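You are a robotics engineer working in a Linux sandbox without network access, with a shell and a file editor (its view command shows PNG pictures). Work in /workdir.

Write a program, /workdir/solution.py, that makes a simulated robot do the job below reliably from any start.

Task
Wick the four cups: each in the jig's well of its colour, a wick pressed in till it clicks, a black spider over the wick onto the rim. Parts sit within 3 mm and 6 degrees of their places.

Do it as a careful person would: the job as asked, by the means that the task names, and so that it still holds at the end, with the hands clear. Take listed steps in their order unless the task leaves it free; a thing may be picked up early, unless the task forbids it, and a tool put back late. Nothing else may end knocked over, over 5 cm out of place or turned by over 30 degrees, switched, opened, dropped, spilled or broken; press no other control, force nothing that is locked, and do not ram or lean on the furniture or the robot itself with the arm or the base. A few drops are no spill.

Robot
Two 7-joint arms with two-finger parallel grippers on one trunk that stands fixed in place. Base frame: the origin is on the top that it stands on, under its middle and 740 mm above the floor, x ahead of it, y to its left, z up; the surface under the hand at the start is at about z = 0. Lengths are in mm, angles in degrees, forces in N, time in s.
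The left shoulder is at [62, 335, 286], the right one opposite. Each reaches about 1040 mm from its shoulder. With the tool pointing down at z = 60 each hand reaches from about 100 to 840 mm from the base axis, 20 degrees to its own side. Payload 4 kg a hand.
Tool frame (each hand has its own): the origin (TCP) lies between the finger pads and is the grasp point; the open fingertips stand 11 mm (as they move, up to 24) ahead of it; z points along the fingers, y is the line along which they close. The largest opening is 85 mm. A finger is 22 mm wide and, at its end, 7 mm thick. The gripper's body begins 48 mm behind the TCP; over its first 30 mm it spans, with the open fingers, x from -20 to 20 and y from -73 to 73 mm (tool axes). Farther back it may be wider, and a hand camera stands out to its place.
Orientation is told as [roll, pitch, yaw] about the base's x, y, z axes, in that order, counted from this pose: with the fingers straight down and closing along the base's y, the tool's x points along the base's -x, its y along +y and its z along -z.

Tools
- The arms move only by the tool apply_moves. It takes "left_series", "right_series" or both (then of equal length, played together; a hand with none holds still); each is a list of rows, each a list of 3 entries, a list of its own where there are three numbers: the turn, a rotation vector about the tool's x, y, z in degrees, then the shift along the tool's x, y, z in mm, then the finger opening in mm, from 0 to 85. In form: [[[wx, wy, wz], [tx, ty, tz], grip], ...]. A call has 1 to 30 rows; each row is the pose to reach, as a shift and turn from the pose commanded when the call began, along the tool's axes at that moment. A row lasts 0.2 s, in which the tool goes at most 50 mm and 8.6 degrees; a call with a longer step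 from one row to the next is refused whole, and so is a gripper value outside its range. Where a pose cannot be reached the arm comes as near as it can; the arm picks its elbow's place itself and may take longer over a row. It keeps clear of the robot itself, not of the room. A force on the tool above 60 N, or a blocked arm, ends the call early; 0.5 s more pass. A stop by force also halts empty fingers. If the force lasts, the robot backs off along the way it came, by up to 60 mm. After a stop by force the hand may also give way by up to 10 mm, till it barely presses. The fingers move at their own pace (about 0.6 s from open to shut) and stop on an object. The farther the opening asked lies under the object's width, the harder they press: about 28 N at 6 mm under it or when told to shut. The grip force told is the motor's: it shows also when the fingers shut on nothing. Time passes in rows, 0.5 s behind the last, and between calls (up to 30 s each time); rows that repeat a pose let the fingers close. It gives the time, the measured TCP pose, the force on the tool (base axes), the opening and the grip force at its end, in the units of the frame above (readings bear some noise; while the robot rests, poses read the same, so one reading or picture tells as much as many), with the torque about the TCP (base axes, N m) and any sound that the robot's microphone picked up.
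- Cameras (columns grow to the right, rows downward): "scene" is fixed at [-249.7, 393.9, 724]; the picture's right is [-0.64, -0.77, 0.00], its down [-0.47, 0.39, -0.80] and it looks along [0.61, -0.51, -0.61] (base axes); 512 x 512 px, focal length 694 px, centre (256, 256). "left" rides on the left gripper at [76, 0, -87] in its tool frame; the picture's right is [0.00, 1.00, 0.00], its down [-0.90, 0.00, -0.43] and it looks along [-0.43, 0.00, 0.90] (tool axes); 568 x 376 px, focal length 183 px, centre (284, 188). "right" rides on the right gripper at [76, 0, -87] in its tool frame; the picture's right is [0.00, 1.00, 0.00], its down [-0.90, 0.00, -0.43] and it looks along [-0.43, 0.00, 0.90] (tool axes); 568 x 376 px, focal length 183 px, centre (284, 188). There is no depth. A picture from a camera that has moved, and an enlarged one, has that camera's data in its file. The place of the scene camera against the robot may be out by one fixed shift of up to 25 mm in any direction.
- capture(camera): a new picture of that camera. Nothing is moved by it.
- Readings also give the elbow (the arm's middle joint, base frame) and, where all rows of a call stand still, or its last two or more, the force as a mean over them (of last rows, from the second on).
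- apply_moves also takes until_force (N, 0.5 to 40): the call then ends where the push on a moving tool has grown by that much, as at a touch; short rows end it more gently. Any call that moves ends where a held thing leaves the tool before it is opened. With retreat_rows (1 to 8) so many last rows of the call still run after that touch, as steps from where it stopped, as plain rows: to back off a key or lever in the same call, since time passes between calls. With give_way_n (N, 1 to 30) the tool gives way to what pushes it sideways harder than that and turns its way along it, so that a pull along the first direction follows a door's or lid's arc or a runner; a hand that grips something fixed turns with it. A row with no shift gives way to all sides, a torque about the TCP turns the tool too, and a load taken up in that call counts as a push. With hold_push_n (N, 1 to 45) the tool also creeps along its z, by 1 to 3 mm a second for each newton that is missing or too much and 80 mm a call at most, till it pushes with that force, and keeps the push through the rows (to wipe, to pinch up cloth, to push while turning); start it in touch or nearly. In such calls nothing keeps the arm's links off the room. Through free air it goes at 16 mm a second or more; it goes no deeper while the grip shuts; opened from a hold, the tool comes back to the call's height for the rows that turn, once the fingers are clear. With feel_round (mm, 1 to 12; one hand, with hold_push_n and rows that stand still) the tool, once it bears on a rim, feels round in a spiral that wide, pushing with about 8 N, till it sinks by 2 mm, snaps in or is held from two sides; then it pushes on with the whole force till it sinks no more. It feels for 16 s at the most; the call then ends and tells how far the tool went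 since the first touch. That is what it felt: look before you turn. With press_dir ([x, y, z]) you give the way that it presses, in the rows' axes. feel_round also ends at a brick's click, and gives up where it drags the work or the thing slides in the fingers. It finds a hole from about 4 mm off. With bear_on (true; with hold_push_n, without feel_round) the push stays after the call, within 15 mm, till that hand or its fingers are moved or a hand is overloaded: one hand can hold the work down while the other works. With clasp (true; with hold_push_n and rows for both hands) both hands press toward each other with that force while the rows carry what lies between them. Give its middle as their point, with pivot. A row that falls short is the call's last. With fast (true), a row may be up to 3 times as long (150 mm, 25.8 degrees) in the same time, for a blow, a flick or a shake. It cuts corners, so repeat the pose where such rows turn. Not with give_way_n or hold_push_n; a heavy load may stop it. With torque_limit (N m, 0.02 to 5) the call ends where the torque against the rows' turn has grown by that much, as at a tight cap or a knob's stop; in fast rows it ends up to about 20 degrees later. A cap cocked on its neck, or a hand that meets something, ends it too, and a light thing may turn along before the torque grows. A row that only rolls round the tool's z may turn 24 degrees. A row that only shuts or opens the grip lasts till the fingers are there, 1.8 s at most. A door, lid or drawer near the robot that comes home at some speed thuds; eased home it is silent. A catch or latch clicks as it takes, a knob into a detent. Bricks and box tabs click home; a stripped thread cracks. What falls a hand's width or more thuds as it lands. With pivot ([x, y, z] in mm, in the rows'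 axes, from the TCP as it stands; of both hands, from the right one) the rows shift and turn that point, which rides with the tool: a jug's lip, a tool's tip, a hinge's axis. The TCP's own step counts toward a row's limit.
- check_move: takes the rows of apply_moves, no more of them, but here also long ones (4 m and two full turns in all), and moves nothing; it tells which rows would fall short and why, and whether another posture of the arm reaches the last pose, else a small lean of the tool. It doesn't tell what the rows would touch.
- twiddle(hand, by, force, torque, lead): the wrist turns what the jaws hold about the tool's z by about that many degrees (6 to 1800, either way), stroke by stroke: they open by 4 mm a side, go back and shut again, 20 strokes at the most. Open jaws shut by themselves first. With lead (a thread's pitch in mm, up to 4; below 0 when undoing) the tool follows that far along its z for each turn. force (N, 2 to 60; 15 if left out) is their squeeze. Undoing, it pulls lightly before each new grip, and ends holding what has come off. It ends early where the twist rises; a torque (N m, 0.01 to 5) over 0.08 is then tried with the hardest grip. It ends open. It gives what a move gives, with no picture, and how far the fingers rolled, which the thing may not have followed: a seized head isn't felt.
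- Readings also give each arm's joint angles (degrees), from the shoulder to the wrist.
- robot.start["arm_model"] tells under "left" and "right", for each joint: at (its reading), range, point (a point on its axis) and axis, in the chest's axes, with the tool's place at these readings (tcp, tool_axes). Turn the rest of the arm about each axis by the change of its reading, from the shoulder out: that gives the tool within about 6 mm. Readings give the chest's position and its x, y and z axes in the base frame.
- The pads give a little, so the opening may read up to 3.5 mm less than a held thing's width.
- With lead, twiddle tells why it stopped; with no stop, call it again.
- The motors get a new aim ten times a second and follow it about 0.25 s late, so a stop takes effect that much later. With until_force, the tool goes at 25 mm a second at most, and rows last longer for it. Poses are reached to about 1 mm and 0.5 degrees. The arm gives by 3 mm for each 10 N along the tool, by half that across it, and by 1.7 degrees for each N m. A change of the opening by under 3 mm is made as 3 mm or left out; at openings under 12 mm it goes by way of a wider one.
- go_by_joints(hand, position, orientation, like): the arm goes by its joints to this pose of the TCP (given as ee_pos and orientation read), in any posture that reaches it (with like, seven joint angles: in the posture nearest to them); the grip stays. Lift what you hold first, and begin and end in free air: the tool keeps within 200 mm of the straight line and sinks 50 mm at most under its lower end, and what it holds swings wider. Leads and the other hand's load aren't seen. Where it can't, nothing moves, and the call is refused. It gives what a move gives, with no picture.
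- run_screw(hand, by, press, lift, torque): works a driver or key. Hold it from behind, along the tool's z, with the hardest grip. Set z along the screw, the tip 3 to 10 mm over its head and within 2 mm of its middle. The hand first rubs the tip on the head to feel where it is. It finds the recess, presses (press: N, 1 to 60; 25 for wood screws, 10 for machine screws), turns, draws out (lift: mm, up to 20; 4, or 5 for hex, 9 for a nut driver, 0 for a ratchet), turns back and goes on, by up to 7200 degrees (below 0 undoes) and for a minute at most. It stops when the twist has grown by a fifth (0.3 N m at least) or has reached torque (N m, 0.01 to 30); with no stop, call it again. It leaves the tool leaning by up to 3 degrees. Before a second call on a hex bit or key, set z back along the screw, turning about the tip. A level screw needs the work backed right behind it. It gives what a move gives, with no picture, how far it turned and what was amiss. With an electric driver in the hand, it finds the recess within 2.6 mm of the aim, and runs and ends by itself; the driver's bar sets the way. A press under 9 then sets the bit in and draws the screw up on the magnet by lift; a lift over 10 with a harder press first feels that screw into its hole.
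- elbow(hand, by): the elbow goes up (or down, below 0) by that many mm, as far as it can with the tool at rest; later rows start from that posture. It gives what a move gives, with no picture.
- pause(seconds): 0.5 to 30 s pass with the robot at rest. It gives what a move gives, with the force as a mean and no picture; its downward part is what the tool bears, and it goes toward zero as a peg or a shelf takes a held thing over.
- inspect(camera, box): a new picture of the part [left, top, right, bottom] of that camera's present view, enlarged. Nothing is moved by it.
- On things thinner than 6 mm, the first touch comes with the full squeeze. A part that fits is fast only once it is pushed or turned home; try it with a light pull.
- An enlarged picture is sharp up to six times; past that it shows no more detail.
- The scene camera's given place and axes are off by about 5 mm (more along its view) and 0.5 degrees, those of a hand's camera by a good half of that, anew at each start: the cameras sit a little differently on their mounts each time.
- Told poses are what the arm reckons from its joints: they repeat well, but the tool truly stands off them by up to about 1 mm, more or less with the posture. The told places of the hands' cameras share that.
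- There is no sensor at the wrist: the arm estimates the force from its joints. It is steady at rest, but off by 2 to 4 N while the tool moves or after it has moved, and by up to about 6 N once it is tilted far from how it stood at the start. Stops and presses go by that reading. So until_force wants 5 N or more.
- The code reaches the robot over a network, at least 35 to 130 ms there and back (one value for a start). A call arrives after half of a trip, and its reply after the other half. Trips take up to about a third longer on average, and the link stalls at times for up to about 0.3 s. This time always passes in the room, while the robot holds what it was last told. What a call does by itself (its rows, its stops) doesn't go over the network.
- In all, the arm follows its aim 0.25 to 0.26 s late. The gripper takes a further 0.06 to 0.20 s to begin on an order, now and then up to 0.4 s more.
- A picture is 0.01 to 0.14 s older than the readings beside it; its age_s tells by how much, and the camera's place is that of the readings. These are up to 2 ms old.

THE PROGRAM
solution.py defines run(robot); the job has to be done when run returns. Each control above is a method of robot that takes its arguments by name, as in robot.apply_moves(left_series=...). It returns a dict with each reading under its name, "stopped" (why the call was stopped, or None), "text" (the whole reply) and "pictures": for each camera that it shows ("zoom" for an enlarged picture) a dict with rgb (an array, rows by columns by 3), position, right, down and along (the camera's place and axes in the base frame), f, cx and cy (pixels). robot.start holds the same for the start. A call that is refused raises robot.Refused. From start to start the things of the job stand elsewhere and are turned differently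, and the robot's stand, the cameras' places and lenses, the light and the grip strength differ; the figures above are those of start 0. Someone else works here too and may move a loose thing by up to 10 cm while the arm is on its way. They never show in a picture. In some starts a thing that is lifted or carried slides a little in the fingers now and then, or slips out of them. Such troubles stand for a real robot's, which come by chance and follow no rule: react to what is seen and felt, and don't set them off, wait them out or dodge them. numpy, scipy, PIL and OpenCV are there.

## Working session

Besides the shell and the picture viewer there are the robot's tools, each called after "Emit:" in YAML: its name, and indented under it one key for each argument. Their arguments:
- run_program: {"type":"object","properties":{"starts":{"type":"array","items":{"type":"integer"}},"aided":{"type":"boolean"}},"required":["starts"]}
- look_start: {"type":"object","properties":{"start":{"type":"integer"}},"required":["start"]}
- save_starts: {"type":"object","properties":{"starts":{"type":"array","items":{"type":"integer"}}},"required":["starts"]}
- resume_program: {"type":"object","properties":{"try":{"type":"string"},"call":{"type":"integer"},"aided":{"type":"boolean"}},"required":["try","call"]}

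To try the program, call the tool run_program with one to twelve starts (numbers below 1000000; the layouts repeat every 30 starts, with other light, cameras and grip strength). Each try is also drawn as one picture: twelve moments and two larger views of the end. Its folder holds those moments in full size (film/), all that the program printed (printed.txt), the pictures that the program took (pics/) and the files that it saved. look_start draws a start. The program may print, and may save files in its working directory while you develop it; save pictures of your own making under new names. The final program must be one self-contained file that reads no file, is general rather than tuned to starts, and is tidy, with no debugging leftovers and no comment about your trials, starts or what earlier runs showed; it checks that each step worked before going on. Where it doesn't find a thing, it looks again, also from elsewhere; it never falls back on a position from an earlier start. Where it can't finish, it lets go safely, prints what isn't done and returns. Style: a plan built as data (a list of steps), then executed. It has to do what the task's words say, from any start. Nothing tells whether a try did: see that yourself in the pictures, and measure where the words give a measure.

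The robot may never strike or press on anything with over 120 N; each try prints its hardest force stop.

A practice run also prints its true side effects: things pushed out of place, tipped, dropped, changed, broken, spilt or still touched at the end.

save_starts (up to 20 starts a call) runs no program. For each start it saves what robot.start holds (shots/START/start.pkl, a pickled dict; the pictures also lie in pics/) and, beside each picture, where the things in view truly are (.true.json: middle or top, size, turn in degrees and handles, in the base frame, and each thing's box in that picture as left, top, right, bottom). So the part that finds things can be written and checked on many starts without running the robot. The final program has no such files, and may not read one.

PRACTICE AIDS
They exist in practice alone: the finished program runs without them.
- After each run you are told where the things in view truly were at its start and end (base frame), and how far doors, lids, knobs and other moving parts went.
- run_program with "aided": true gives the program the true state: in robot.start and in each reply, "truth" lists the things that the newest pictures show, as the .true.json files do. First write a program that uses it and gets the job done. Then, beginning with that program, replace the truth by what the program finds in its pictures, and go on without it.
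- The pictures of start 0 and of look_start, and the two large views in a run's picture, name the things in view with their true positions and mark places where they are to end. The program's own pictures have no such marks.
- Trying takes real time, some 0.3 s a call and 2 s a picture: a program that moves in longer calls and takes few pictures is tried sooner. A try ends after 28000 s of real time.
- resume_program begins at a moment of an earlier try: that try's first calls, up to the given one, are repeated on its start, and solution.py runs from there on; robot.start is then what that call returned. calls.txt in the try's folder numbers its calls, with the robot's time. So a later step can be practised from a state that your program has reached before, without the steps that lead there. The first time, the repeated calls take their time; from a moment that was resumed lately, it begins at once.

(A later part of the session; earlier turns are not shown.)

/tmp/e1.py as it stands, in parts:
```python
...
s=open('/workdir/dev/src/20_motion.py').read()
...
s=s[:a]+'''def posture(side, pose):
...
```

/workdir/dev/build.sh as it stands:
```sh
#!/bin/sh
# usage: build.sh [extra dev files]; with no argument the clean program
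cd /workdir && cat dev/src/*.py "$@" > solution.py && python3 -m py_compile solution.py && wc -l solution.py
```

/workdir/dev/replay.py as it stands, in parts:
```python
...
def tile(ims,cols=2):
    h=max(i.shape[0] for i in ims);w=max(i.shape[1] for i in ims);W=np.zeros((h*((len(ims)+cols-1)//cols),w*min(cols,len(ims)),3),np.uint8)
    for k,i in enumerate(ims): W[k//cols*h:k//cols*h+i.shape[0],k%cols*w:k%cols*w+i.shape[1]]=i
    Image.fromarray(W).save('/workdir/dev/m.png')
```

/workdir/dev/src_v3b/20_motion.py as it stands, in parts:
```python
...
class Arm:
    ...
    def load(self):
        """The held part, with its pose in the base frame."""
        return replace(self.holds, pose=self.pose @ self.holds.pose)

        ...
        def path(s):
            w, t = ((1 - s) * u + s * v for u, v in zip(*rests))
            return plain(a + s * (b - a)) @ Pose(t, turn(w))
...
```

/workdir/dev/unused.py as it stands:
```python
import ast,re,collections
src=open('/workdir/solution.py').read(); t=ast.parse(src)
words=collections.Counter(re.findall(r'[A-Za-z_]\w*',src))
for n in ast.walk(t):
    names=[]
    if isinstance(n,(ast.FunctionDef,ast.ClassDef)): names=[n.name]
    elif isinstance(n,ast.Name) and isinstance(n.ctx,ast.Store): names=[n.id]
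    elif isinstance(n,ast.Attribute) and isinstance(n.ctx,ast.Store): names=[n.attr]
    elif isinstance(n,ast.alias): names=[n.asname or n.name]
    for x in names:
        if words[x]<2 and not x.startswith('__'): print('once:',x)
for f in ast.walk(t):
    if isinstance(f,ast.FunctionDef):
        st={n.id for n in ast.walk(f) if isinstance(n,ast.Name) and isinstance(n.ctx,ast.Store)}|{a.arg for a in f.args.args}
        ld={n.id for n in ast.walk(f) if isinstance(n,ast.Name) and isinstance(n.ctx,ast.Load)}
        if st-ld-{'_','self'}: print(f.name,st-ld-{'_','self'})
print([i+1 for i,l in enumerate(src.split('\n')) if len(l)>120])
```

View /workdir/runs/052_start136/film.png

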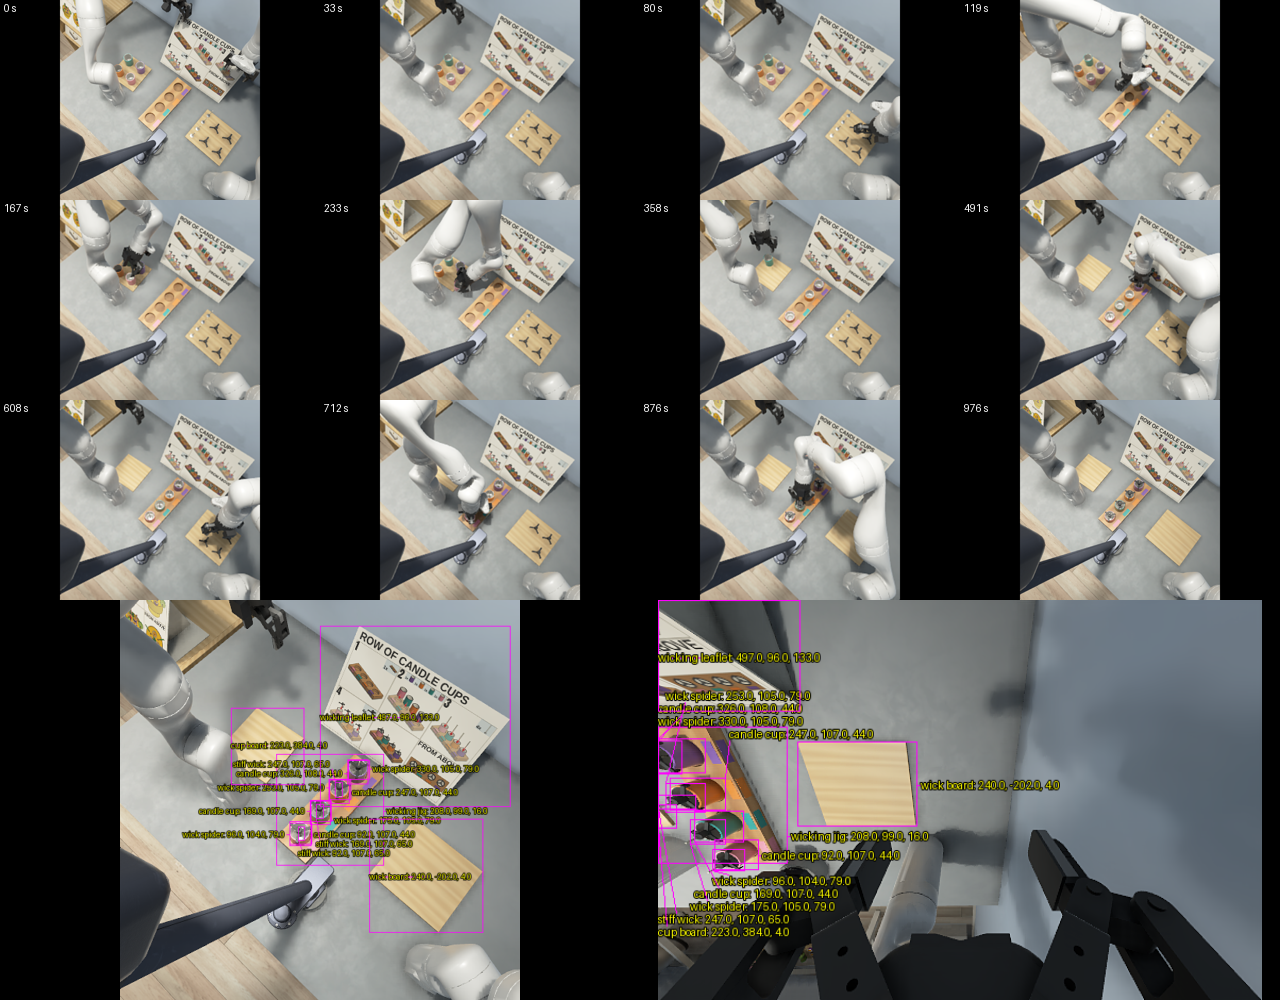

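```bash
cd /workdir; ls runs/052_start136/film | tail -3; ls runs/052_start136/pics | tail -3; ls runs/052_start136; cat > dev/ends.py <<'E'
import sys,glob,json,numpy as np,cv2,os
from PIL import Image
ims=[]
for d in sorted(glob.glob(f'/workdir/runs/{sys.argv[1]}_*')):
    im=np.array(Image.open(sorted(glob.glob(d+'/film/[0-9][0-9]_*s.png'))[-1]).convert('RGB'))
    h=im.shape[0]; c=im[int(.3*h):int(.72*h),int(.33*h):int(.8*h)]
    c=cv2.resize(c,(480,430),interpolation=cv2.INTER_CUBIC); cv2.putText(c,d.split('start')[-1],(4,18),0,.7,(255,0,0),2); ims.append(c)
W=np.zeros((430*3,480*4,3),np.uint8)
for k,i in enumerate(ims): W[k//4*430:k//4*430+430,k%4*480:k%4*480+480]=i
Image.fromarray(W).save('/workdir/dev/m.png')
E
python3 dev/ends.py 052
```

```text
09_712s.png
10_876s.png
11_976s.png
891_zoom.png
894_zoom.json
894_zoom.png
calls.txt
film
film.png
pics
printed.txt
solution.py
```

View /workdir/dev/m.png

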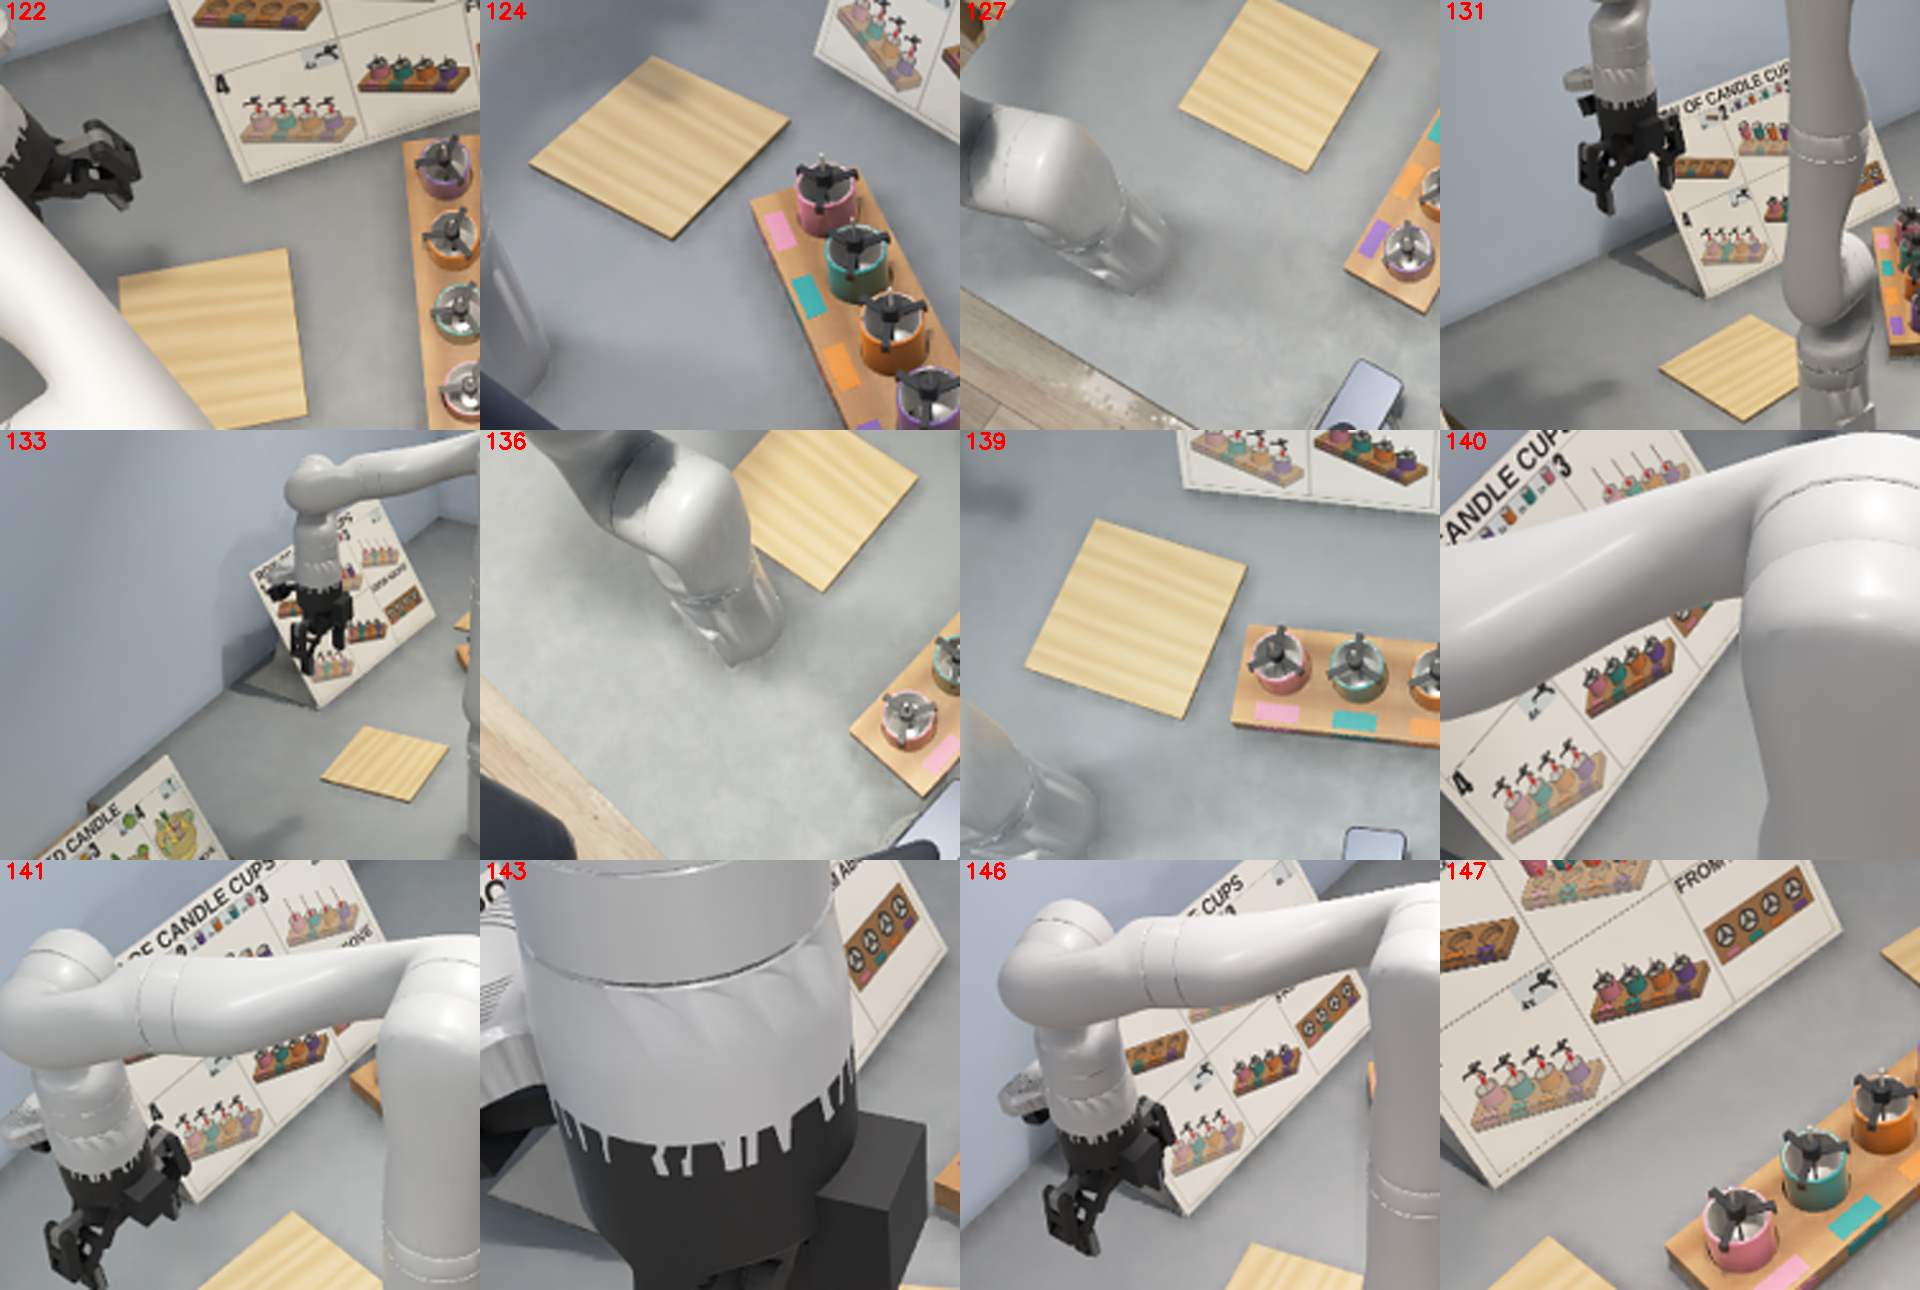

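```bash
cd /workdir; cat > dev/ends.py <<'E'
import sys,glob,json,numpy as np,cv2,os
from PIL import Image
rows=[]
for d in sorted(glob.glob(f'/workdir/runs/{sys.argv[1]}_*')):
    fs=sorted(glob.glob(d+'/pics/*.png'),key=lambda f:int(os.path.basename(f).split('_')[0]))
    ims=[]; last=None
    for f in fs[::-1]:
        p=json.load(open(f[:-4]+'.json')); pos=np.array(p.get('position') or p.get('camera',{}).get('position'))
        if last is None or np.linalg.norm(pos-last)>20:
            i=np.array(Image.open(f).convert('RGB')).astype(float); ims.append(cv2.resize(np.clip(i*200/np.percentile(i,80),0,255).astype(np.uint8),(170,150),interpolation=cv2.INTER_AREA))
        last=pos
        if len(ims)==4: break
    r=np.ascontiguousarray(np.pad(np.hstack(ims[::-1]),((0,4),(0,8),(0,0)))); cv2.putText(r,d.split('start')[-1],(4,18),0,.6,(255,0,0),2); rows.append(r)
while len(rows)%2: rows.append(rows[0]*0)
Image.fromarray(np.vstack([np.hstack(rows[k:k+2]) for k in range(0,len(rows),2)])).save('/workdir/dev/m.png')
E
python3 dev/ends.py 052
```

```text
(no output)
```

View /workdir/dev/m.png

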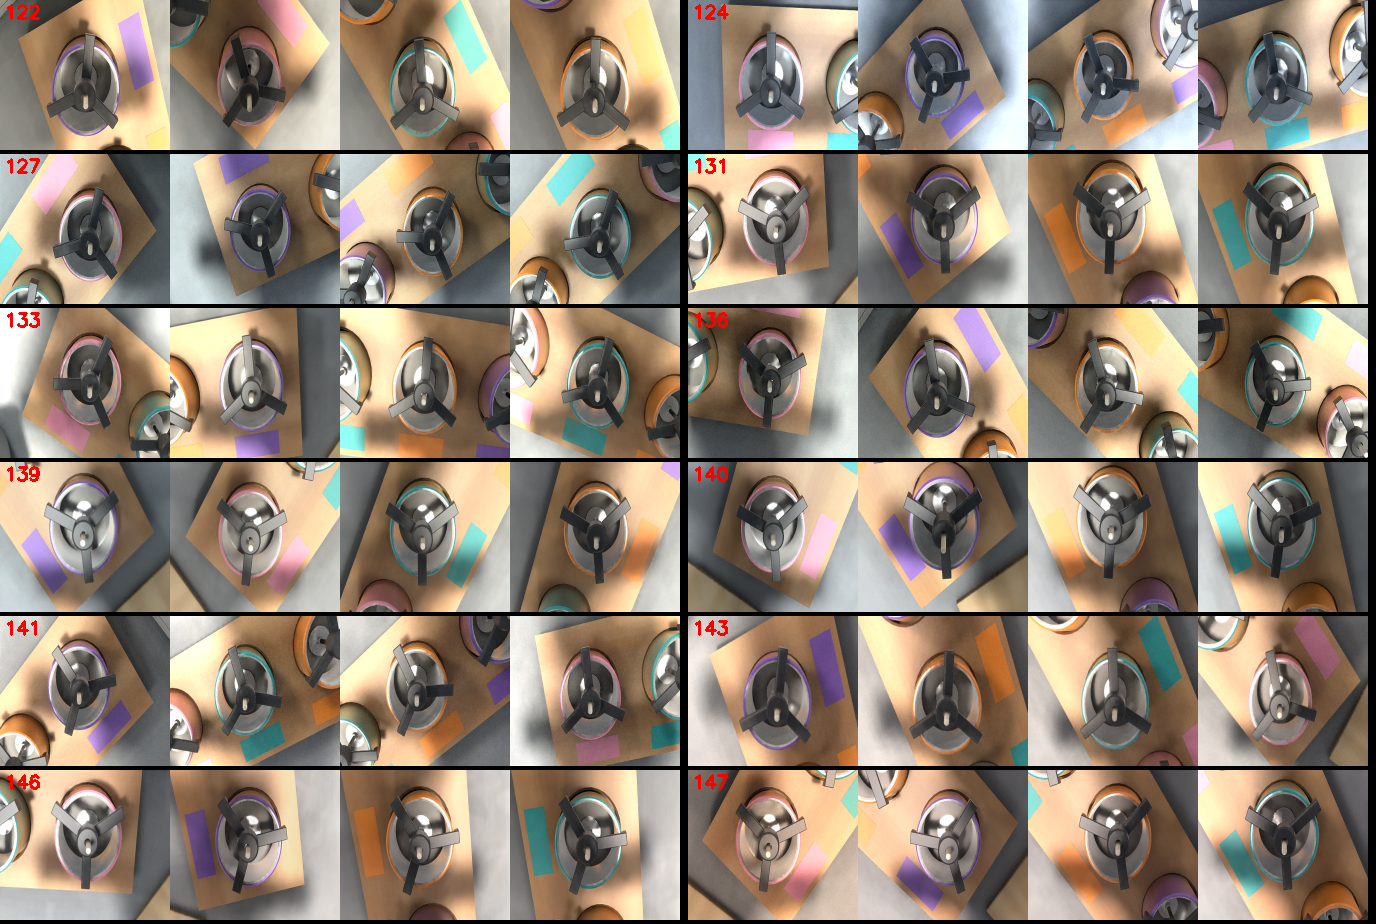

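```bash
cd /workdir; sed -i 's/^_SEED = .*/_SEED = 3/' dev/t_drop.py; dev/build.sh dev/debug.py dev/t_drop.py
```

```text
1956 solution.py
```

Emit:
run_program:
  starts: [150,151,153,155,156,158,159,160,162,164,165,167]

```text
start 150: the program ran to its end; ended at 1174 s after 990 calls; force stops 0; side effects: none; picture: runs/053_start150/film.png
truly, at the start (base frame, mm): wicking jig middle [280.0, -82.0, 16.0], turned -141.0 degrees; candle cup middle [306.0, 191.0, 38.0], turned -77.0 degrees; wick spider middle [294.0, -336.0, 20.0], turned -90.0 degrees; candle cup middle [372.0, 296.0, 38.0], turned -77.0 degrees; wick spider middle [294.0, -418.0, 20.0], turned -90.0 degrees; candle cup middle [286.0, 277.0, 38.0], turned -77.0 degrees; wick spider middle [386.0, -336.0, 20.0], turned -90.0 degrees; candle cup middle [392.0, 211.0, 38.0], turned -77.0 degrees; wick spider middle [394.0, -413.0, 20.0], turned -132.0 degrees; stiff wick middle [268.0, -267.0, 54.0], turned -90.0 degrees; stiff wick middle [316.0, -267.0, 54.0], turned -90.0 degrees; stiff wick middle [364.0, -267.0, 54.0], turned -90.0 degrees; stiff wick middle [412.0, -267.0, 54.0], turned -90.0 degrees; wicking leaflet middle [586.0, -54.0, 133.0], turned -84.0 degrees; wick board middle [340.0, -352.0, 4.0], turned -90.0 degrees; cup board middle [339.0, 244.0, 4.0], turned -77.0 degrees
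truly, at the end (base frame, mm): wicking jig middle [280.0, -82.0, 16.0], turned -141.0 degrees; candle cup middle [376.0, -13.0, 44.0], turned -98.0 degrees; wick spider middle [317.0, -57.0, 79.0], turned -20.0 degrees; candle cup middle [315.0, -64.0, 44.0], turned -173.0 degrees; wick spider middle [257.0, -107.0, 79.0], turned -20.0 degrees; candle cup middle [256.0, -112.0, 44.0], turned -157.0 degrees; wick spider middle [378.0, -8.0, 79.0], turned -20.0 degrees; candle cup middle [195.0, -162.0, 44.0], turned -143.0 degrees; wick spider middle [197.0, -156.0, 79.0], turned -21.0 degrees; stiff wick middle [256.0, -112.0, 65.0], turned -57.0 degrees; stiff wick middle [315.0, -64.0, 65.0], turned -58.0 degrees; stiff wick middle [376.0, -13.0, 65.0], turned -72.0 degrees; stiff wick middle [195.0, -162.0, 65.0], turned -57.0 degrees; wick board middle [340.0, -352.0, 4.0], turned -90.0 degrees; cup board middle [339.0, 244.0, 4.0], turned -77.0 degrees
With the wick for the pink well: the right hand: test drop.
With the wick for the pink well: the right hand: test drop.
With the wick for the pink well: the right hand: test drop.
With the spider for the orange well: the spider is no longer where it was.

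start 151: the program ran to its end; ended at 1157 s after 995 calls; force stops 0; side effects: none; picture: runs/053_start151/film.png
truly, at the start (base frame, mm): wicking jig middle [275.0, -47.0, 16.0], turned -90.0 degrees; candle cup middle [294.0, 184.0, 38.0], turned -85.0 degrees; wick spider middle [294.0, -336.0, 20.0], turned -90.0 degrees; candle cup middle [374.0, 279.0, 38.0], turned -85.0 degrees; wick spider middle [294.0, -418.0, 20.0], turned -90.0 degrees; candle cup middle [286.0, 272.0, 38.0], turned -85.0 degrees; wick spider middle [398.0, -327.0, 20.0], turned 77.0 degrees; candle cup middle [382.0, 192.0, 38.0], turned -85.0 degrees; wick spider middle [386.0, -418.0, 20.0], turned -90.0 degrees; stiff wick middle [268.0, -267.0, 54.0], turned -90.0 degrees; stiff wick middle [316.0, -267.0, 54.0], turned -90.0 degrees; stiff wick middle [364.0, -267.0, 54.0], turned -90.0 degrees; stiff wick middle [412.0, -267.0, 54.0], turned -90.0 degrees; wicking leaflet middle [587.0, -53.0, 133.0], turned -96.0 degrees; wick board middle [340.0, -352.0, 4.0], turned -90.0 degrees; cup board middle [334.0, 232.0, 4.0], turned -85.0 degrees
truly, at the end (base frame, mm): wicking jig middle [275.0, -47.0, 16.0], turned -90.0 degrees; candle cup middle [283.0, 71.0, 44.0], turned -92.0 degrees; wick spider middle [280.0, 77.0, 79.0], turned 30.0 degrees; candle cup middle [283.0, -7.0, 44.0], turned -130.0 degrees; wick spider middle [280.0, -79.0, 79.0], turned 30.0 degrees; candle cup middle [283.0, -85.0, 44.0], turned -130.0 degrees; wick spider middle [281.0, -12.0, 79.0], turned 150.0 degrees; candle cup middle [283.0, -164.0, 44.0], turned -115.0 degrees; wick spider middle [290.0, -164.0, 79.0], turned -89.0 degrees; stiff wick middle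 [283.0, 71.0, 65.0], turned -52.0 degrees; stiff wick middle [283.0, -7.0, 65.0], turned -53.0 degrees; stiff wick middle [283.0, -85.0, 65.0], turned -63.0 degrees; stiff wick middle [283.0, -164.0, 65.0], turned -83.0 degrees; wick board middle [340.0, -352.0, 4.0], turned -90.0 degrees; cup board middle [334.0, 231.0, 4.0], turned -85.0 degrees
With the cup for the pink well: the left hand: test drop.
With the wick for the orange well: the right hand: test drop.
With the spider for the pink well: the right hand: test drop.
With the spider for the pink well: the spider is no longer where it was.
With the spider for the orange well: the right hand: test drop.
With the spider for the orange well: the right hand: test drop.
With the spider for the purple well: the right hand: test drop.

start 153: the program ran to its end; ended at 1513 s after 1200 calls; force stops 0; side effects: none; picture: runs/053_start153/film.png
truly, at the start (base frame, mm): wicking jig middle [240.0, 48.0, 16.0], turned 57.0 degrees; candle cup middle [281.0, 303.0, 38.0], turned -95.0 degrees; wick spider middle [312.0, -241.0, 20.0], turned -69.0 degrees; candle cup middle [376.0, 383.0, 38.0], turned -95.0 degrees; wick spider middle [294.0, -318.0, 20.0], turned -90.0 degrees; candle cup middle [288.0, 391.0, 38.0], turned -95.0 degrees; wick spider middle [386.0, -236.0, 20.0], turned -90.0 degrees; candle cup middle [368.0, 295.0, 38.0], turned -95.0 degrees; wick spider middle [386.0, -318.0, 20.0], turned -90.0 degrees; stiff wick middle [268.0, -167.0, 54.0], turned -90.0 degrees; stiff wick middle [316.0, -167.0, 54.0], turned -90.0 degrees; stiff wick middle [364.0, -167.0, 54.0], turned -90.0 degrees; stiff wick middle [412.0, -167.0, 54.0], turned -90.0 degrees; wicking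 leaflet middle [604.0, 80.0, 133.0], turned -88.0 degrees; wick board middle [340.0, -252.0, 4.0], turned -90.0 degrees; cup board middle [328.0, 343.0, 4.0], turned -95.0 degrees
truly, at the end (base frame, mm): wicking jig middle [240.0, 48.0, 16.0], turned 57.0 degrees; candle cup middle [171.0, -46.0, 44.0], turned -174.0 degrees; wick spider middle [302.0, 154.0, 79.0], turned -63.0 degrees; candle cup middle [212.0, 20.0, 44.0], turned 172.0 degrees; wick spider middle [218.0, 23.0, 79.0], turned -63.0 degrees; candle cup middle [254.0, 86.0, 44.0], turned 173.0 degrees; wick spider middle [259.0, 89.0, 79.0], turned -61.0 degrees; candle cup middle [297.0, 152.0, 44.0], turned -127.0 degrees; wick spider middle [177.0, -43.0, 79.0], turned -62.0 degrees; stiff wick middle [254.0, 86.0, 65.0], turned -171.0 degrees; stiff wick middle [297.0, 152.0, 65.0], turned -56.0 degrees; stiff wick middle [212.0, 20.0, 65.0], turned -41.0 degrees; stiff wick middle [171.0, -46.0, 65.0], turned 107.0 degrees; cup board middle [328.0, 343.0, 4.0], turned -95.0 degrees; wick board middle [340.0, -252.0, 4.0], turned -90.0 degrees
With the wick for the orange well: the right hand: test drop.
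With the wick for the orange well: the wick does not sit in the fingers as it should.
With the wick for the orange well: the left hand: stopped in row 3 (left hand): the held thing left the tool; the commanded pose is now the measured one.
With the wick for the orange well: the left hand: test drop.
With the wick for the pink well: the right hand: test drop.
With the spider for the purple well: the right hand: test drop.

start 155: the program ran to its end; ended at 800 s after 681 calls; force stops 0; side effects: none; picture: runs/053_start155/film.png
truly, at the start (base frame, mm): wicking jig middle [237.0, -36.0, 16.0], turned 33.0 degrees; candle cup middle [306.0, 195.0, 38.0], turned -87.0 degrees; wick spider middle [299.0, -338.0, 20.0], turned -85.0 degrees; candle cup middle [390.0, 287.0, 38.0], turned -87.0 degrees; wick spider middle [306.0, -420.0, 20.0], turned -85.0 degrees; candle cup middle [302.0, 283.0, 38.0], turned -87.0 degrees; wick spider middle [391.0, -331.0, 20.0], turned -85.0 degrees; candle cup middle [394.0, 199.0, 38.0], turned -87.0 degrees; wick spider middle [397.0, -413.0, 20.0], turned -85.0 degrees; stiff wick middle [268.0, -272.0, 54.0], turned -85.0 degrees; stiff wick middle [316.0, -268.0, 54.0], turned -85.0 degrees; stiff wick middle [363.0, -264.0, 54.0], turned -85.0 degrees; stiff wick middle [411.0, -260.0, 54.0], turned -85.0 degrees; wicking leaflet middle [578.0, -20.0, 133.0], turned -91.0 degrees; wick board middle [346.0, -351.0, 4.0], turned -85.0 degrees; cup board middle [348.0, 241.0, 4.0], turned -87.0 degrees
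truly, at the end (base frame, mm): wicking jig middle [237.0, -36.0, 16.0], turned 33.0 degrees; candle cup middle [134.0, -92.0, 44.0], turned -145.0 degrees; wick spider middle [262.0, -2.0, 79.0], turned 33.0 degrees; candle cup middle [201.0, -51.0, 44.0], turned -174.0 degrees; wick spider middle [131.0, -86.0, 79.0], turned 32.0 degrees; candle cup middle [265.0, -7.0, 44.0], turned -177.0 degrees; wick spider middle [338.0, 35.0, 79.0], turned -87.0 degrees; candle cup middle [331.0, 35.0, 44.0], turned -99.0 degrees; wick spider middle [198.0, -45.0, 79.0], turned 33.0 degrees; stiff wick middle [265.0, -7.0, 65.0], turned -54.0 degrees; stiff wick middle [134.0, -92.0, 65.0], turned -36.0 degrees; stiff wick middle [331.0, 35.0, 65.0], turned -66.0 degrees; stiff wick middle [201.0, -51.0, 65.0], turned -51.0 degrees; wick board middle [346.0, -351.0, 4.0], turned -85.0 degrees; cup board middle [348.0, 241.0, 4.0], turned -88.0 degrees
With the spider for the pink well: the right hand: test drop.

start 156: the program ran to its end; ended at 1016 s after 830 calls; force stops 0; side effects: none; picture: runs/053_start156/film.png
truly, at the start (base frame, mm): wicking jig middle [225.0, -47.0, 16.0], turned -90.0 degrees; candle cup middle [231.0, 211.0, 38.0], turned -96.0 degrees; wick spider middle [236.0, -320.0, 20.0], turned -73.0 degrees; candle cup middle [328.0, 289.0, 38.0], turned -96.0 degrees; wick spider middle [249.0, -414.0, 20.0], turned -90.0 degrees; candle cup middle [241.0, 299.0, 38.0], turned -96.0 degrees; wick spider middle [341.0, -333.0, 20.0], turned -90.0 degrees; candle cup middle [319.0, 202.0, 38.0], turned -96.0 degrees; wick spider middle [341.0, -415.0, 20.0], turned -90.0 degrees; stiff wick middle [224.0, -263.0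, 54.0], turned -90.0 degrees; stiff wick middle [272.0, -263.0, 54.0], turned -90.0 degrees; stiff wick middle [320.0, -264.0, 54.0], turned -90.0 degrees; stiff wick middle [368.0, -264.0, 54.0], turned -90.0 degrees; wicking leaflet middle [537.0, 27.0, 133.0], turned -95.0 degrees; wick board middle [295.0, -348.0, 4.0], turned -90.0 degrees
truly, at the end (base frame, mm): wicking jig middle [225.0, -47.0, 16.0], turned -90.0 degrees; candle cup middle [234.0, 71.0, 44.0], turned -126.0 degrees; wick spider middle [231.0, 76.0, 79.0], turned 29.0 degrees; candle cup middle [233.0, -8.0, 44.0], turned -141.0 degrees; wick spider middle [230.0, -80.0, 79.0], turned 29.0 degrees; candle cup middle [233.0, -86.0, 44.0], turned 174.0 degrees; wick spider middle [239.0, -8.0, 79.0], turned -90.0 degrees; candle cup middle [233.0, -163.0, 44.0], turned -141.0 degrees; wick spider middle [230.0, -157.0, 79.0], turned 29.0 degrees; stiff wick middle [234.0, 71.0, 65.0], turned -58.0 degrees; stiff wick middle [233.0, -8.0, 65.0], turned -57.0 degrees; stiff wick middle [233.0, -86.0, 65.0], turned -51.0 degrees; stiff wick middle [233.0, -163.0, 65.0], turned -67.0 degrees; wick board middle [295.0, -348.0, 4.0], turned -90.0 degrees; cup board middle [280.0, 251.0, 4.0], turned -96.0 degrees
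With the cup for the pink well: the left hand: test drop.
With the cup for the pink well: the cup is no longer where it was.
With the wick for the teal well: the right hand: test drop.
With the spider for the teal well: the spider is no longer where it was.

start 158: the program ran to its end; ended at 904 s after 776 calls; force stops 0; side effects: none; picture: runs/053_start158/film.png
truly, at the start (base frame, mm): wicking jig middle [275.0, 3.0, 16.0], turned -90.0 degrees; candle cup middle [292.0, 256.0, 38.0], turned -85.0 degrees; wick spider middle [294.0, -286.0, 20.0], turned -90.0 degrees; candle cup middle [373.0, 351.0, 38.0], turned -85.0 degrees; wick spider middle [313.0, -366.0, 20.0], turned -96.0 degrees; candle cup middle [286.0, 344.0, 38.0], turned -85.0 degrees; wick spider middle [386.0, -286.0, 20.0], turned -90.0 degrees; candle cup middle [380.0, 263.0, 38.0], turned -85.0 degrees; wick spider middle [386.0, -368.0, 20.0], turned -90.0 degrees; stiff wick middle [268.0, -217.0, 54.0], turned -90.0 degrees; stiff wick middle [316.0, -217.0, 54.0], turned -90.0 degrees; stiff wick middle [364.0, -217.0, 54.0], turned -90.0 degrees; stiff wick middle [412.0, -217.0, 54.0], turned -90.0 degrees; wicking leaflet middle [602.0, -7.0, 133.0], turned -85.0 degrees; wick board middle [340.0, -302.0, 4.0], turned -90.0 degrees; cup board middle [333.0, 304.0, 4.0], turned -85.0 degrees
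truly, at the end (base frame, mm): wicking jig middle [275.0, 3.0, 16.0], turned -90.0 degrees; candle cup middle [283.0, 121.0, 44.0], turned -115.0 degrees; wick spider middle [289.0, 121.0, 79.0], turned -89.0 degrees; candle cup middle [283.0, 43.0, 44.0], turned -145.0 degrees; wick spider middle [289.0, -36.0, 79.0], turned -90.0 degrees; candle cup middle [283.0, -36.0, 44.0], turned -146.0 degrees; wick spider middle [289.0, 44.0, 79.0], turned -90.0 degrees; candle cup middle [282.0, -114.0, 44.0], turned -130.0 degrees; wick spider middle [288.0, -114.0, 79.0], turned -89.0 degrees; stiff wick middle [283.0, 121.0, 65.0], turned -53.0 degrees; stiff wick middle [283.0, 43.0, 65.0], turned -53.0 degrees; stiff wick middle [283.0, -36.0, 65.0], turned -52.0 degrees; stiff wick middle [282.0, -114.0, 65.0], turned -69.0 degrees; cup board middle [333.0, 304.0, 4.0], turned -85.0 degrees; wick board middle [340.0, -302.0, 4.0], turned -90.0 degrees
With the wick for the orange well: the right hand: test drop.
With the wick for the purple well: the right hand: test drop.
With the wick for the purple well: the right hand: test drop.

start 159: the program ran to its end; ended at 727 s after 633 calls; force stops 0; side effects: none; picture: runs/053_start159/film.png
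truly, at the start (base frame, mm): wicking jig middle [290.0, -43.0, 16.0], turned -161.0 degrees; candle cup middle [300.0, 151.0, 38.0], turned -93.0 degrees; wick spider middle [305.0, -381.0, 20.0], turned -89.0 degrees; candle cup middle [392.0, 235.0, 38.0], turned -93.0 degrees; wick spider middle [294.0, -468.0, 20.0], turned -90.0 degrees; candle cup middle [304.0, 239.0, 38.0], turned -93.0 degrees; wick spider middle [392.0, -381.0, 20.0], turned 115.0 degrees; candle cup middle [388.0, 147.0, 38.0], turned -93.0 degrees; wick spider middle [365.0, -471.0, 20.0], turned 85.0 degrees; stiff wick middle [268.0, -317.0, 54.0], turned -90.0 degrees; stiff wick middle [316.0, -317.0, 54.0], turned -90.0 degrees; stiff wick middle [364.0, -317.0, 54.0], turned -90.0 degrees; stiff wick middle [412.0, -317.0, 54.0], turned -90.0 degrees; wicking leaflet middle [591.0, -43.0, 133.0], turned -95.0 degrees; wick board middle [340.0, -402.0, 4.0], turned -90.0 degrees; cup board middle [346.0, 193.0, 4.0], turned -93.0 degrees
truly, at the end (base frame, mm): wicking jig middle [290.0, -43.0, 16.0], turned -161.0 degrees; candle cup middle [403.0, -13.0, 44.0], turned -89.0 degrees; wick spider middle [332.0, -33.0, 79.0], turned -41.0 degrees; candle cup middle [329.0, -37.0, 44.0], turned -104.0 degrees; wick spider middle [185.0, -83.0, 79.0], turned -41.0 degrees; candle cup middle [255.0, -62.0, 44.0], turned -104.0 degrees; wick spider middle [405.0, -18.0, 79.0], turned -161.0 degrees; candle cup middle [181.0, -88.0, 44.0], turned -134.0 degrees; wick spider middle [258.0, -68.0, 79.0], turned -162.0 degrees; stiff wick middle [181.0, -88.0, 65.0], turned -25.0 degrees; stiff wick middle [329.0, -37.0, 65.0], turned -40.0 degrees; stiff wick middle [255.0,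 -62.0, 65.0], turned -41.0 degrees; stiff wick middle [403.0, -13.0, 65.0], turned -42.0 degrees; wick board middle [340.0, -402.0, 4.0], turned -90.0 degrees; cup board middle [346.0, 193.0, 4.0], turned -93.0 degrees

start 160: the program ran to its end; ended at 1037 s after 886 calls; force stops 0; side effects: none; picture: runs/053_start160/film.png
truly, at the start (base frame, mm): wicking jig middle [244.0, 48.0, 16.0], turned 172.0 degrees; candle cup middle [240.0, 250.0, 38.0], turned -95.0 degrees; wick spider middle [252.0, -284.0, 20.0], turned -92.0 degrees; candle cup middle [336.0, 330.0, 38.0], turned -95.0 degrees; wick spider middle [249.0, -366.0, 20.0], turned -92.0 degrees; candle cup middle [249.0, 338.0, 38.0], turned -95.0 degrees; wick spider middle [344.0, -288.0, 20.0], turned -92.0 degrees; candle cup middle [328.0, 242.0, 38.0], turned -95.0 degrees; wick spider middle [341.0, -369.0, 20.0], turned -92.0 degrees; stiff wick middle [229.0, -214.0, 54.0], turned -92.0 degrees; stiff wick middle [277.0, -216.0, 54.0], turned -92.0 degrees; stiff wick middle [325.0, -218.0, 54.0], turned -92.0 degrees; stiff wick middle [372.0, -220.0, 54.0], turned -92.0 degrees; wicking leaflet middle [543.0, 15.0, 133.0], turned -86.0 degrees; wick board middle [297.0, -302.0, 4.0], turned -92.0 degrees; cup board middle [288.0, 290.0, 4.0], turned -95.0 degrees
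truly, at the end (base frame, mm): wicking jig middle [244.0, 48.0, 16.0], turned 172.0 degrees; candle cup middle [359.0, 24.0, 44.0], turned -119.0 degrees; wick spider middle [132.0, 59.0, 79.0], turned -68.0 degrees; candle cup middle [282.0, 35.0, 44.0], turned -149.0 degrees; wick spider middle [288.0, 38.0, 79.0], turned -68.0 degrees; candle cup middle [204.0, 46.0, 44.0], turned -149.0 degrees; wick spider middle [211.0, 49.0, 79.0], turned -67.0 degrees; candle cup middle [127.0, 57.0, 44.0], turned -73.0 degrees; wick spider middle [365.0, 26.0, 79.0], turned -68.0 degrees; stiff wick middle [127.0, 57.0, 65.0], turned -32.0 degrees; stiff wick middle [204.0, 46.0, 65.0], turned -44.0 degrees; stiff wick middle [282.0, 35.0, 65.0], turned -42.0 degrees; stiff wick middle [359.0, 24.0, 65.0], turned -63.0 degrees; wick board middle [297.0, -302.0, 4.0], turned -92.0 degrees; cup board middle [288.0, 290.0, 4.0], turned -95.0 degrees
With the wick for the purple well: the right hand: test drop.
With the wick for the teal well: the right hand: test drop.
With the wick for the pink well: the right hand: test drop.
With the spider for the teal well: the spider is no longer where it was.

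start 162: the program ran to its end; ended at 1232 s after 959 calls; force stops 0; side effects: none; picture: runs/053_start162/film.png
truly, at the start (base frame, mm): wicking jig middle [225.0, -47.0, 16.0], turned -90.0 degrees; candle cup middle [227.0, 207.0, 38.0], turned -88.0 degrees; wick spider middle [246.0, -331.0, 20.0], turned -91.0 degrees; candle cup middle [312.0, 298.0, 38.0], turned -88.0 degrees; wick spider middle [244.0, -413.0, 20.0], turned -91.0 degrees; candle cup middle [224.0, 295.0, 38.0], turned -88.0 degrees; wick spider middle [343.0, -336.0, 20.0], turned -10.0 degrees; candle cup middle [315.0, 210.0, 38.0], turned -88.0 degrees; wick spider middle [336.0, -415.0, 20.0], turned -91.0 degrees; stiff wick middle [221.0, -261.0, 54.0], turned -91.0 degrees; stiff wick middle [269.0, -262.0, 54.0], turned -91.0 degrees; stiff wick middle [317.0, -264.0, 54.0], turned -91.0 degrees; stiff wick middle [365.0, -265.0, 54.0], turned -91.0 degrees; wicking leaflet middle [552.0, -7.0, 133.0], turned -90.0 degrees; wick board middle [291.0, -348.0, 4.0], turned -91.0 degrees
truly, at the end (base frame, mm): wicking jig middle [225.0, -47.0, 16.0], turned -90.0 degrees; candle cup middle [233.0, 71.0, 44.0], turned -99.0 degrees; wick spider middle [230.0, 76.0, 79.0], turned 30.0 degrees; candle cup middle [233.0, -7.0, 44.0], turned -133.0 degrees; wick spider middle [230.0, -80.0, 79.0], turned 29.0 degrees; candle cup middle [233.0, -86.0, 44.0], turned -149.0 degrees; wick spider middle [231.0, -2.0, 79.0], turned 30.0 degrees; candle cup middle [234.0, -164.0, 44.0], turned -133.0 degrees; wick spider middle [231.0, -158.0, 79.0], turned 30.0 degrees; stiff wick middle [233.0, 71.0, 65.0], turned -102.0 degrees; stiff wick middle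 [233.0, -7.0, 65.0], turned -50.0 degrees; stiff wick middle [233.0, -86.0, 65.0], turned -50.0 degrees; stiff wick middle [234.0, -164.0, 65.0], turned -65.0 degrees; wick board middle [291.0, -348.0, 4.0], turned -91.0 degrees; cup board middle [270.0, 253.0, 4.0], turned -88.0 degrees
With the wick for the pink well: the right hand: test drop.
With the wick for the pink well: the right hand: test drop.
With the wick for the pink well: the right hand: test drop.
With the wick for the pink well: the wick does not sit in the fingers as it should.

start 164: the program ran to its end; ended at 1702 s after 1310 calls; force stops 0; side effects: none; picture: runs/053_start164/film.png
truly, at the start (base frame, mm): wicking jig middle [225.0, -47.0, 16.0], turned -90.0 degrees; candle cup middle [255.0, 198.0, 38.0], turned -87.0 degrees; wick spider middle [248.0, -335.0, 20.0], turned -94.0 degrees; candle cup middle [338.0, 291.0, 38.0], turned -87.0 degrees; wick spider middle [243.0, -417.0, 20.0], turned -94.0 degrees; candle cup middle [250.0, 286.0, 38.0], turned -87.0 degrees; wick spider middle [340.0, -341.0, 20.0], turned -94.0 degrees; candle cup middle [343.0, 203.0, 38.0], turned -87.0 degrees; wick spider middle [335.0, -423.0, 20.0], turned -94.0 degrees; stiff wick middle [227.0, -265.0, 54.0], turned -94.0 degrees; stiff wick middle [275.0, -268.0, 54.0], turned -94.0 degrees; stiff wick middle [323.0, -271.0, 54.0], turned -94.0 degrees; stiff wick middle [371.0, -274.0, 54.0], turned -94.0 degrees; wicking leaflet middle [549.0, 13.0, 133.0], turned -95.0 degrees; wick board middle [293.0, -354.0, 4.0], turned -94.0 degrees
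truly, at the end (base frame, mm): wicking jig middle [225.0, -47.0, 16.0], turned -90.0 degrees; candle cup middle [233.0, 71.0, 44.0], turned -114.0 degrees; wick spider middle [231.0, 77.0, 79.0], turned 31.0 degrees; candle cup middle [233.0, -7.0, 44.0], turned -137.0 degrees; wick spider middle [229.0, -80.0, 79.0], turned 30.0 degrees; candle cup middle [233.0, -86.0, 44.0], turned -150.0 degrees; wick spider middle [230.0, -1.0, 79.0], turned 30.0 degrees; candle cup middle [233.0, -163.0, 44.0], turned -132.0 degrees; wick spider middle [230.0, -169.0, 79.0], turned 152.0 degrees; stiff wick middle [233.0, 71.0, 65.0], turned -51.0 degrees; stiff wick middle [233.0, -7.0, 65.0], turned 96.0 degrees; stiff wick middle [233.0, -86.0, 65.0], turned -50.0 degrees; stiff wick middle [233.0, -163.0, 65.0], turned -64.0 degrees; wick board middle [293.0, -354.0, 4.0], turned -93.0 degrees; cup board middle [296.0, 244.0, 4.0], turned -87.0 degrees
With the cup for the teal well: the left hand: test drop.
With the wick for the teal well: the right hand: test drop.
With the spider for the purple well: the right hand: test drop.
With the spider for the purple well: the fingers closed on 8 mm, not on the spider.
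With the spider for the purple well: the fingers closed on 8 mm, not on the spider.
With the spider for the purple well: the right hand: stopped in row 27 (right hand): the held thing left the tool; the commanded pose is now the measured one.

start 165: the program ran to its end; ended at 1130 s after 968 calls; force stops 0; side effects: none; picture: runs/053_start165/film.png
truly, at the start (base frame, mm): wicking jig middle [225.0, 3.0, 16.0], turned -90.0 degrees; candle cup middle [249.0, 246.0, 38.0], turned -91.0 degrees; wick spider middle [263.0, -282.0, 20.0], turned 172.0 degrees; candle cup middle [338.0, 333.0, 38.0], turned -91.0 degrees; wick spider middle [244.0, -368.0, 20.0], turned -90.0 degrees; candle cup middle [250.0, 334.0, 38.0], turned -91.0 degrees; wick spider middle [336.0, -286.0, 20.0], turned -90.0 degrees; candle cup middle [337.0, 245.0, 38.0], turned -91.0 degrees; wick spider middle [358.0, -367.0, 20.0], turned -116.0 degrees; stiff wick middle [218.0, -217.0, 54.0], turned -90.0 degrees; stiff wick middle [266.0, -217.0, 54.0], turned -90.0 degrees; stiff wick middle [314.0, -217.0, 54.0], turned -90.0 degrees; stiff wick middle [362.0, -217.0, 54.0], turned -90.0 degrees; wicking leaflet middle [564.0, 26.0, 133.0], turned -92.0 degrees; wick board middle [290.0, -302.0, 4.0], turned -90.0 degrees; cup board middle [293.0, 289.0, 4.0], turned -91.0 degrees
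truly, at the end (base frame, mm): wicking jig middle [225.0, 3.0, 16.0], turned -90.0 degrees; candle cup middle [233.0, 121.0, 44.0], turned -104.0 degrees; wick spider middle [230.0, 116.0, 79.0], turned 151.0 degrees; candle cup middle [233.0, 43.0, 44.0], turned -150.0 degrees; wick spider middle [239.0, -35.0, 79.0], turned -90.0 degrees; candle cup middle [233.0, -35.0, 44.0], turned -131.0 degrees; wick spider middle [238.0, 44.0, 79.0], turned -90.0 degrees; candle cup middle [233.0, -113.0, 44.0], turned -150.0 degrees; wick spider middle [240.0, -113.0, 79.0], turned -90.0 degrees; stiff wick middle [233.0, 121.0, 65.0], turned -40.0 degrees; stiff wick middle [233.0, 43.0, 65.0], turned -53.0 degrees; stiff wick middle [233.0, -35.0, 65.0], turned -54.0 degrees; stiff wick middle [233.0, -113.0, 65.0], turned -67.0 degrees; wick board middle [290.0, -302.0, 4.0], turned -90.0 degrees; cup board middle [293.0, 289.0, 4.0], turned -91.0 degrees
With the cup for the orange well: the left hand: test drop.
With the cup for the orange well: the right hand: test drop.
With the spider for the teal well: the right hand: test drop.

start 167: the program ran to its end; ended at 842 s after 692 calls; force stops 0; side effects: none; picture: runs/053_start167/film.png
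truly, at the start (base frame, mm): wicking jig middle [313.0, -59.0, 16.0], turned -171.0 degrees; candle cup middle [296.0, 191.0, 38.0], turned -91.0 degrees; wick spider middle [318.0, -339.0, 20.0], turned 104.0 degrees; candle cup middle [385.0, 278.0, 38.0], turned -91.0 degrees; wick spider middle [291.0, -421.0, 20.0], turned -97.0 degrees; candle cup middle [297.0, 279.0, 38.0], turned -91.0 degrees; wick spider middle [392.0, -351.0, 20.0], turned -97.0 degrees; candle cup middle [384.0, 190.0, 38.0], turned -91.0 degrees; wick spider middle [400.0, -439.0, 20.0], turned -99.0 degrees; stiff wick middle [284.0, -268.0, 54.0], turned -97.0 degrees; stiff wick middle [331.0, -274.0, 54.0], turned -97.0 degrees; stiff wick middle [379.0, -279.0, 54.0], turned -97.0 degrees; stiff wick middle [427.0, -285.0, 54.0], turned -97.0 degrees; wicking leaflet middle [594.0, -68.0, 133.0], turned -89.0 degrees; wick board middle [345.0, -361.0, 4.0], turned -97.0 degrees; cup board middle [341.0, 235.0, 4.0], turned -91.0 degrees
truly, at the end (base frame, mm): wicking jig middle [313.0, -59.0, 16.0], turned -171.0 degrees; candle cup middle [431.0, -49.0, 44.0], turned -112.0 degrees; wick spider middle [200.0, -90.0, 79.0], turned -172.0 degrees; candle cup middle [352.0, -60.0, 44.0], turned -112.0 degrees; wick spider middle [357.0, -57.0, 79.0], turned -51.0 degrees; candle cup middle [275.0, -73.0, 44.0], turned -112.0 degrees; wick spider middle [436.0, -45.0, 79.0], turned -51.0 degrees; candle cup middle [198.0, -84.0, 44.0], turned -127.0 degrees; wick spider middle [280.0, -69.0, 79.0], turned -52.0 degrees; stiff wick middle [198.0, -84.0, 65.0], turned -44.0 degrees; stiff wick middle [352.0, -60.0, 65.0], turned -73.0 degrees; stiff wick middle [431.0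, -49.0, 65.0], turned -76.0 degrees; stiff wick middle [275.0, -73.0, 65.0], turned -59.0 degrees; wick board middle [345.0, -361.0, 4.0], turned -97.0 degrees; cup board middle [341.0, 235.0, 4.0], turned -91.0 degrees
With the wick for the pink well: the right hand: test drop.
```

```bash
cd /workdir; dev/build.sh; cmp solution.py dev/solution_052.py && echo "clean restored"
```

```text
1855 solution.py
clean restored
```

```bash
cd /workdir && cmp solution.py dev/solution_052.py && wc -l solution.py && python3 dev/unused.py; grep -n "debug\|open(\|pickle\|truth" solution.py | head
```

```text
1855 solution.py
once: run
[]
```

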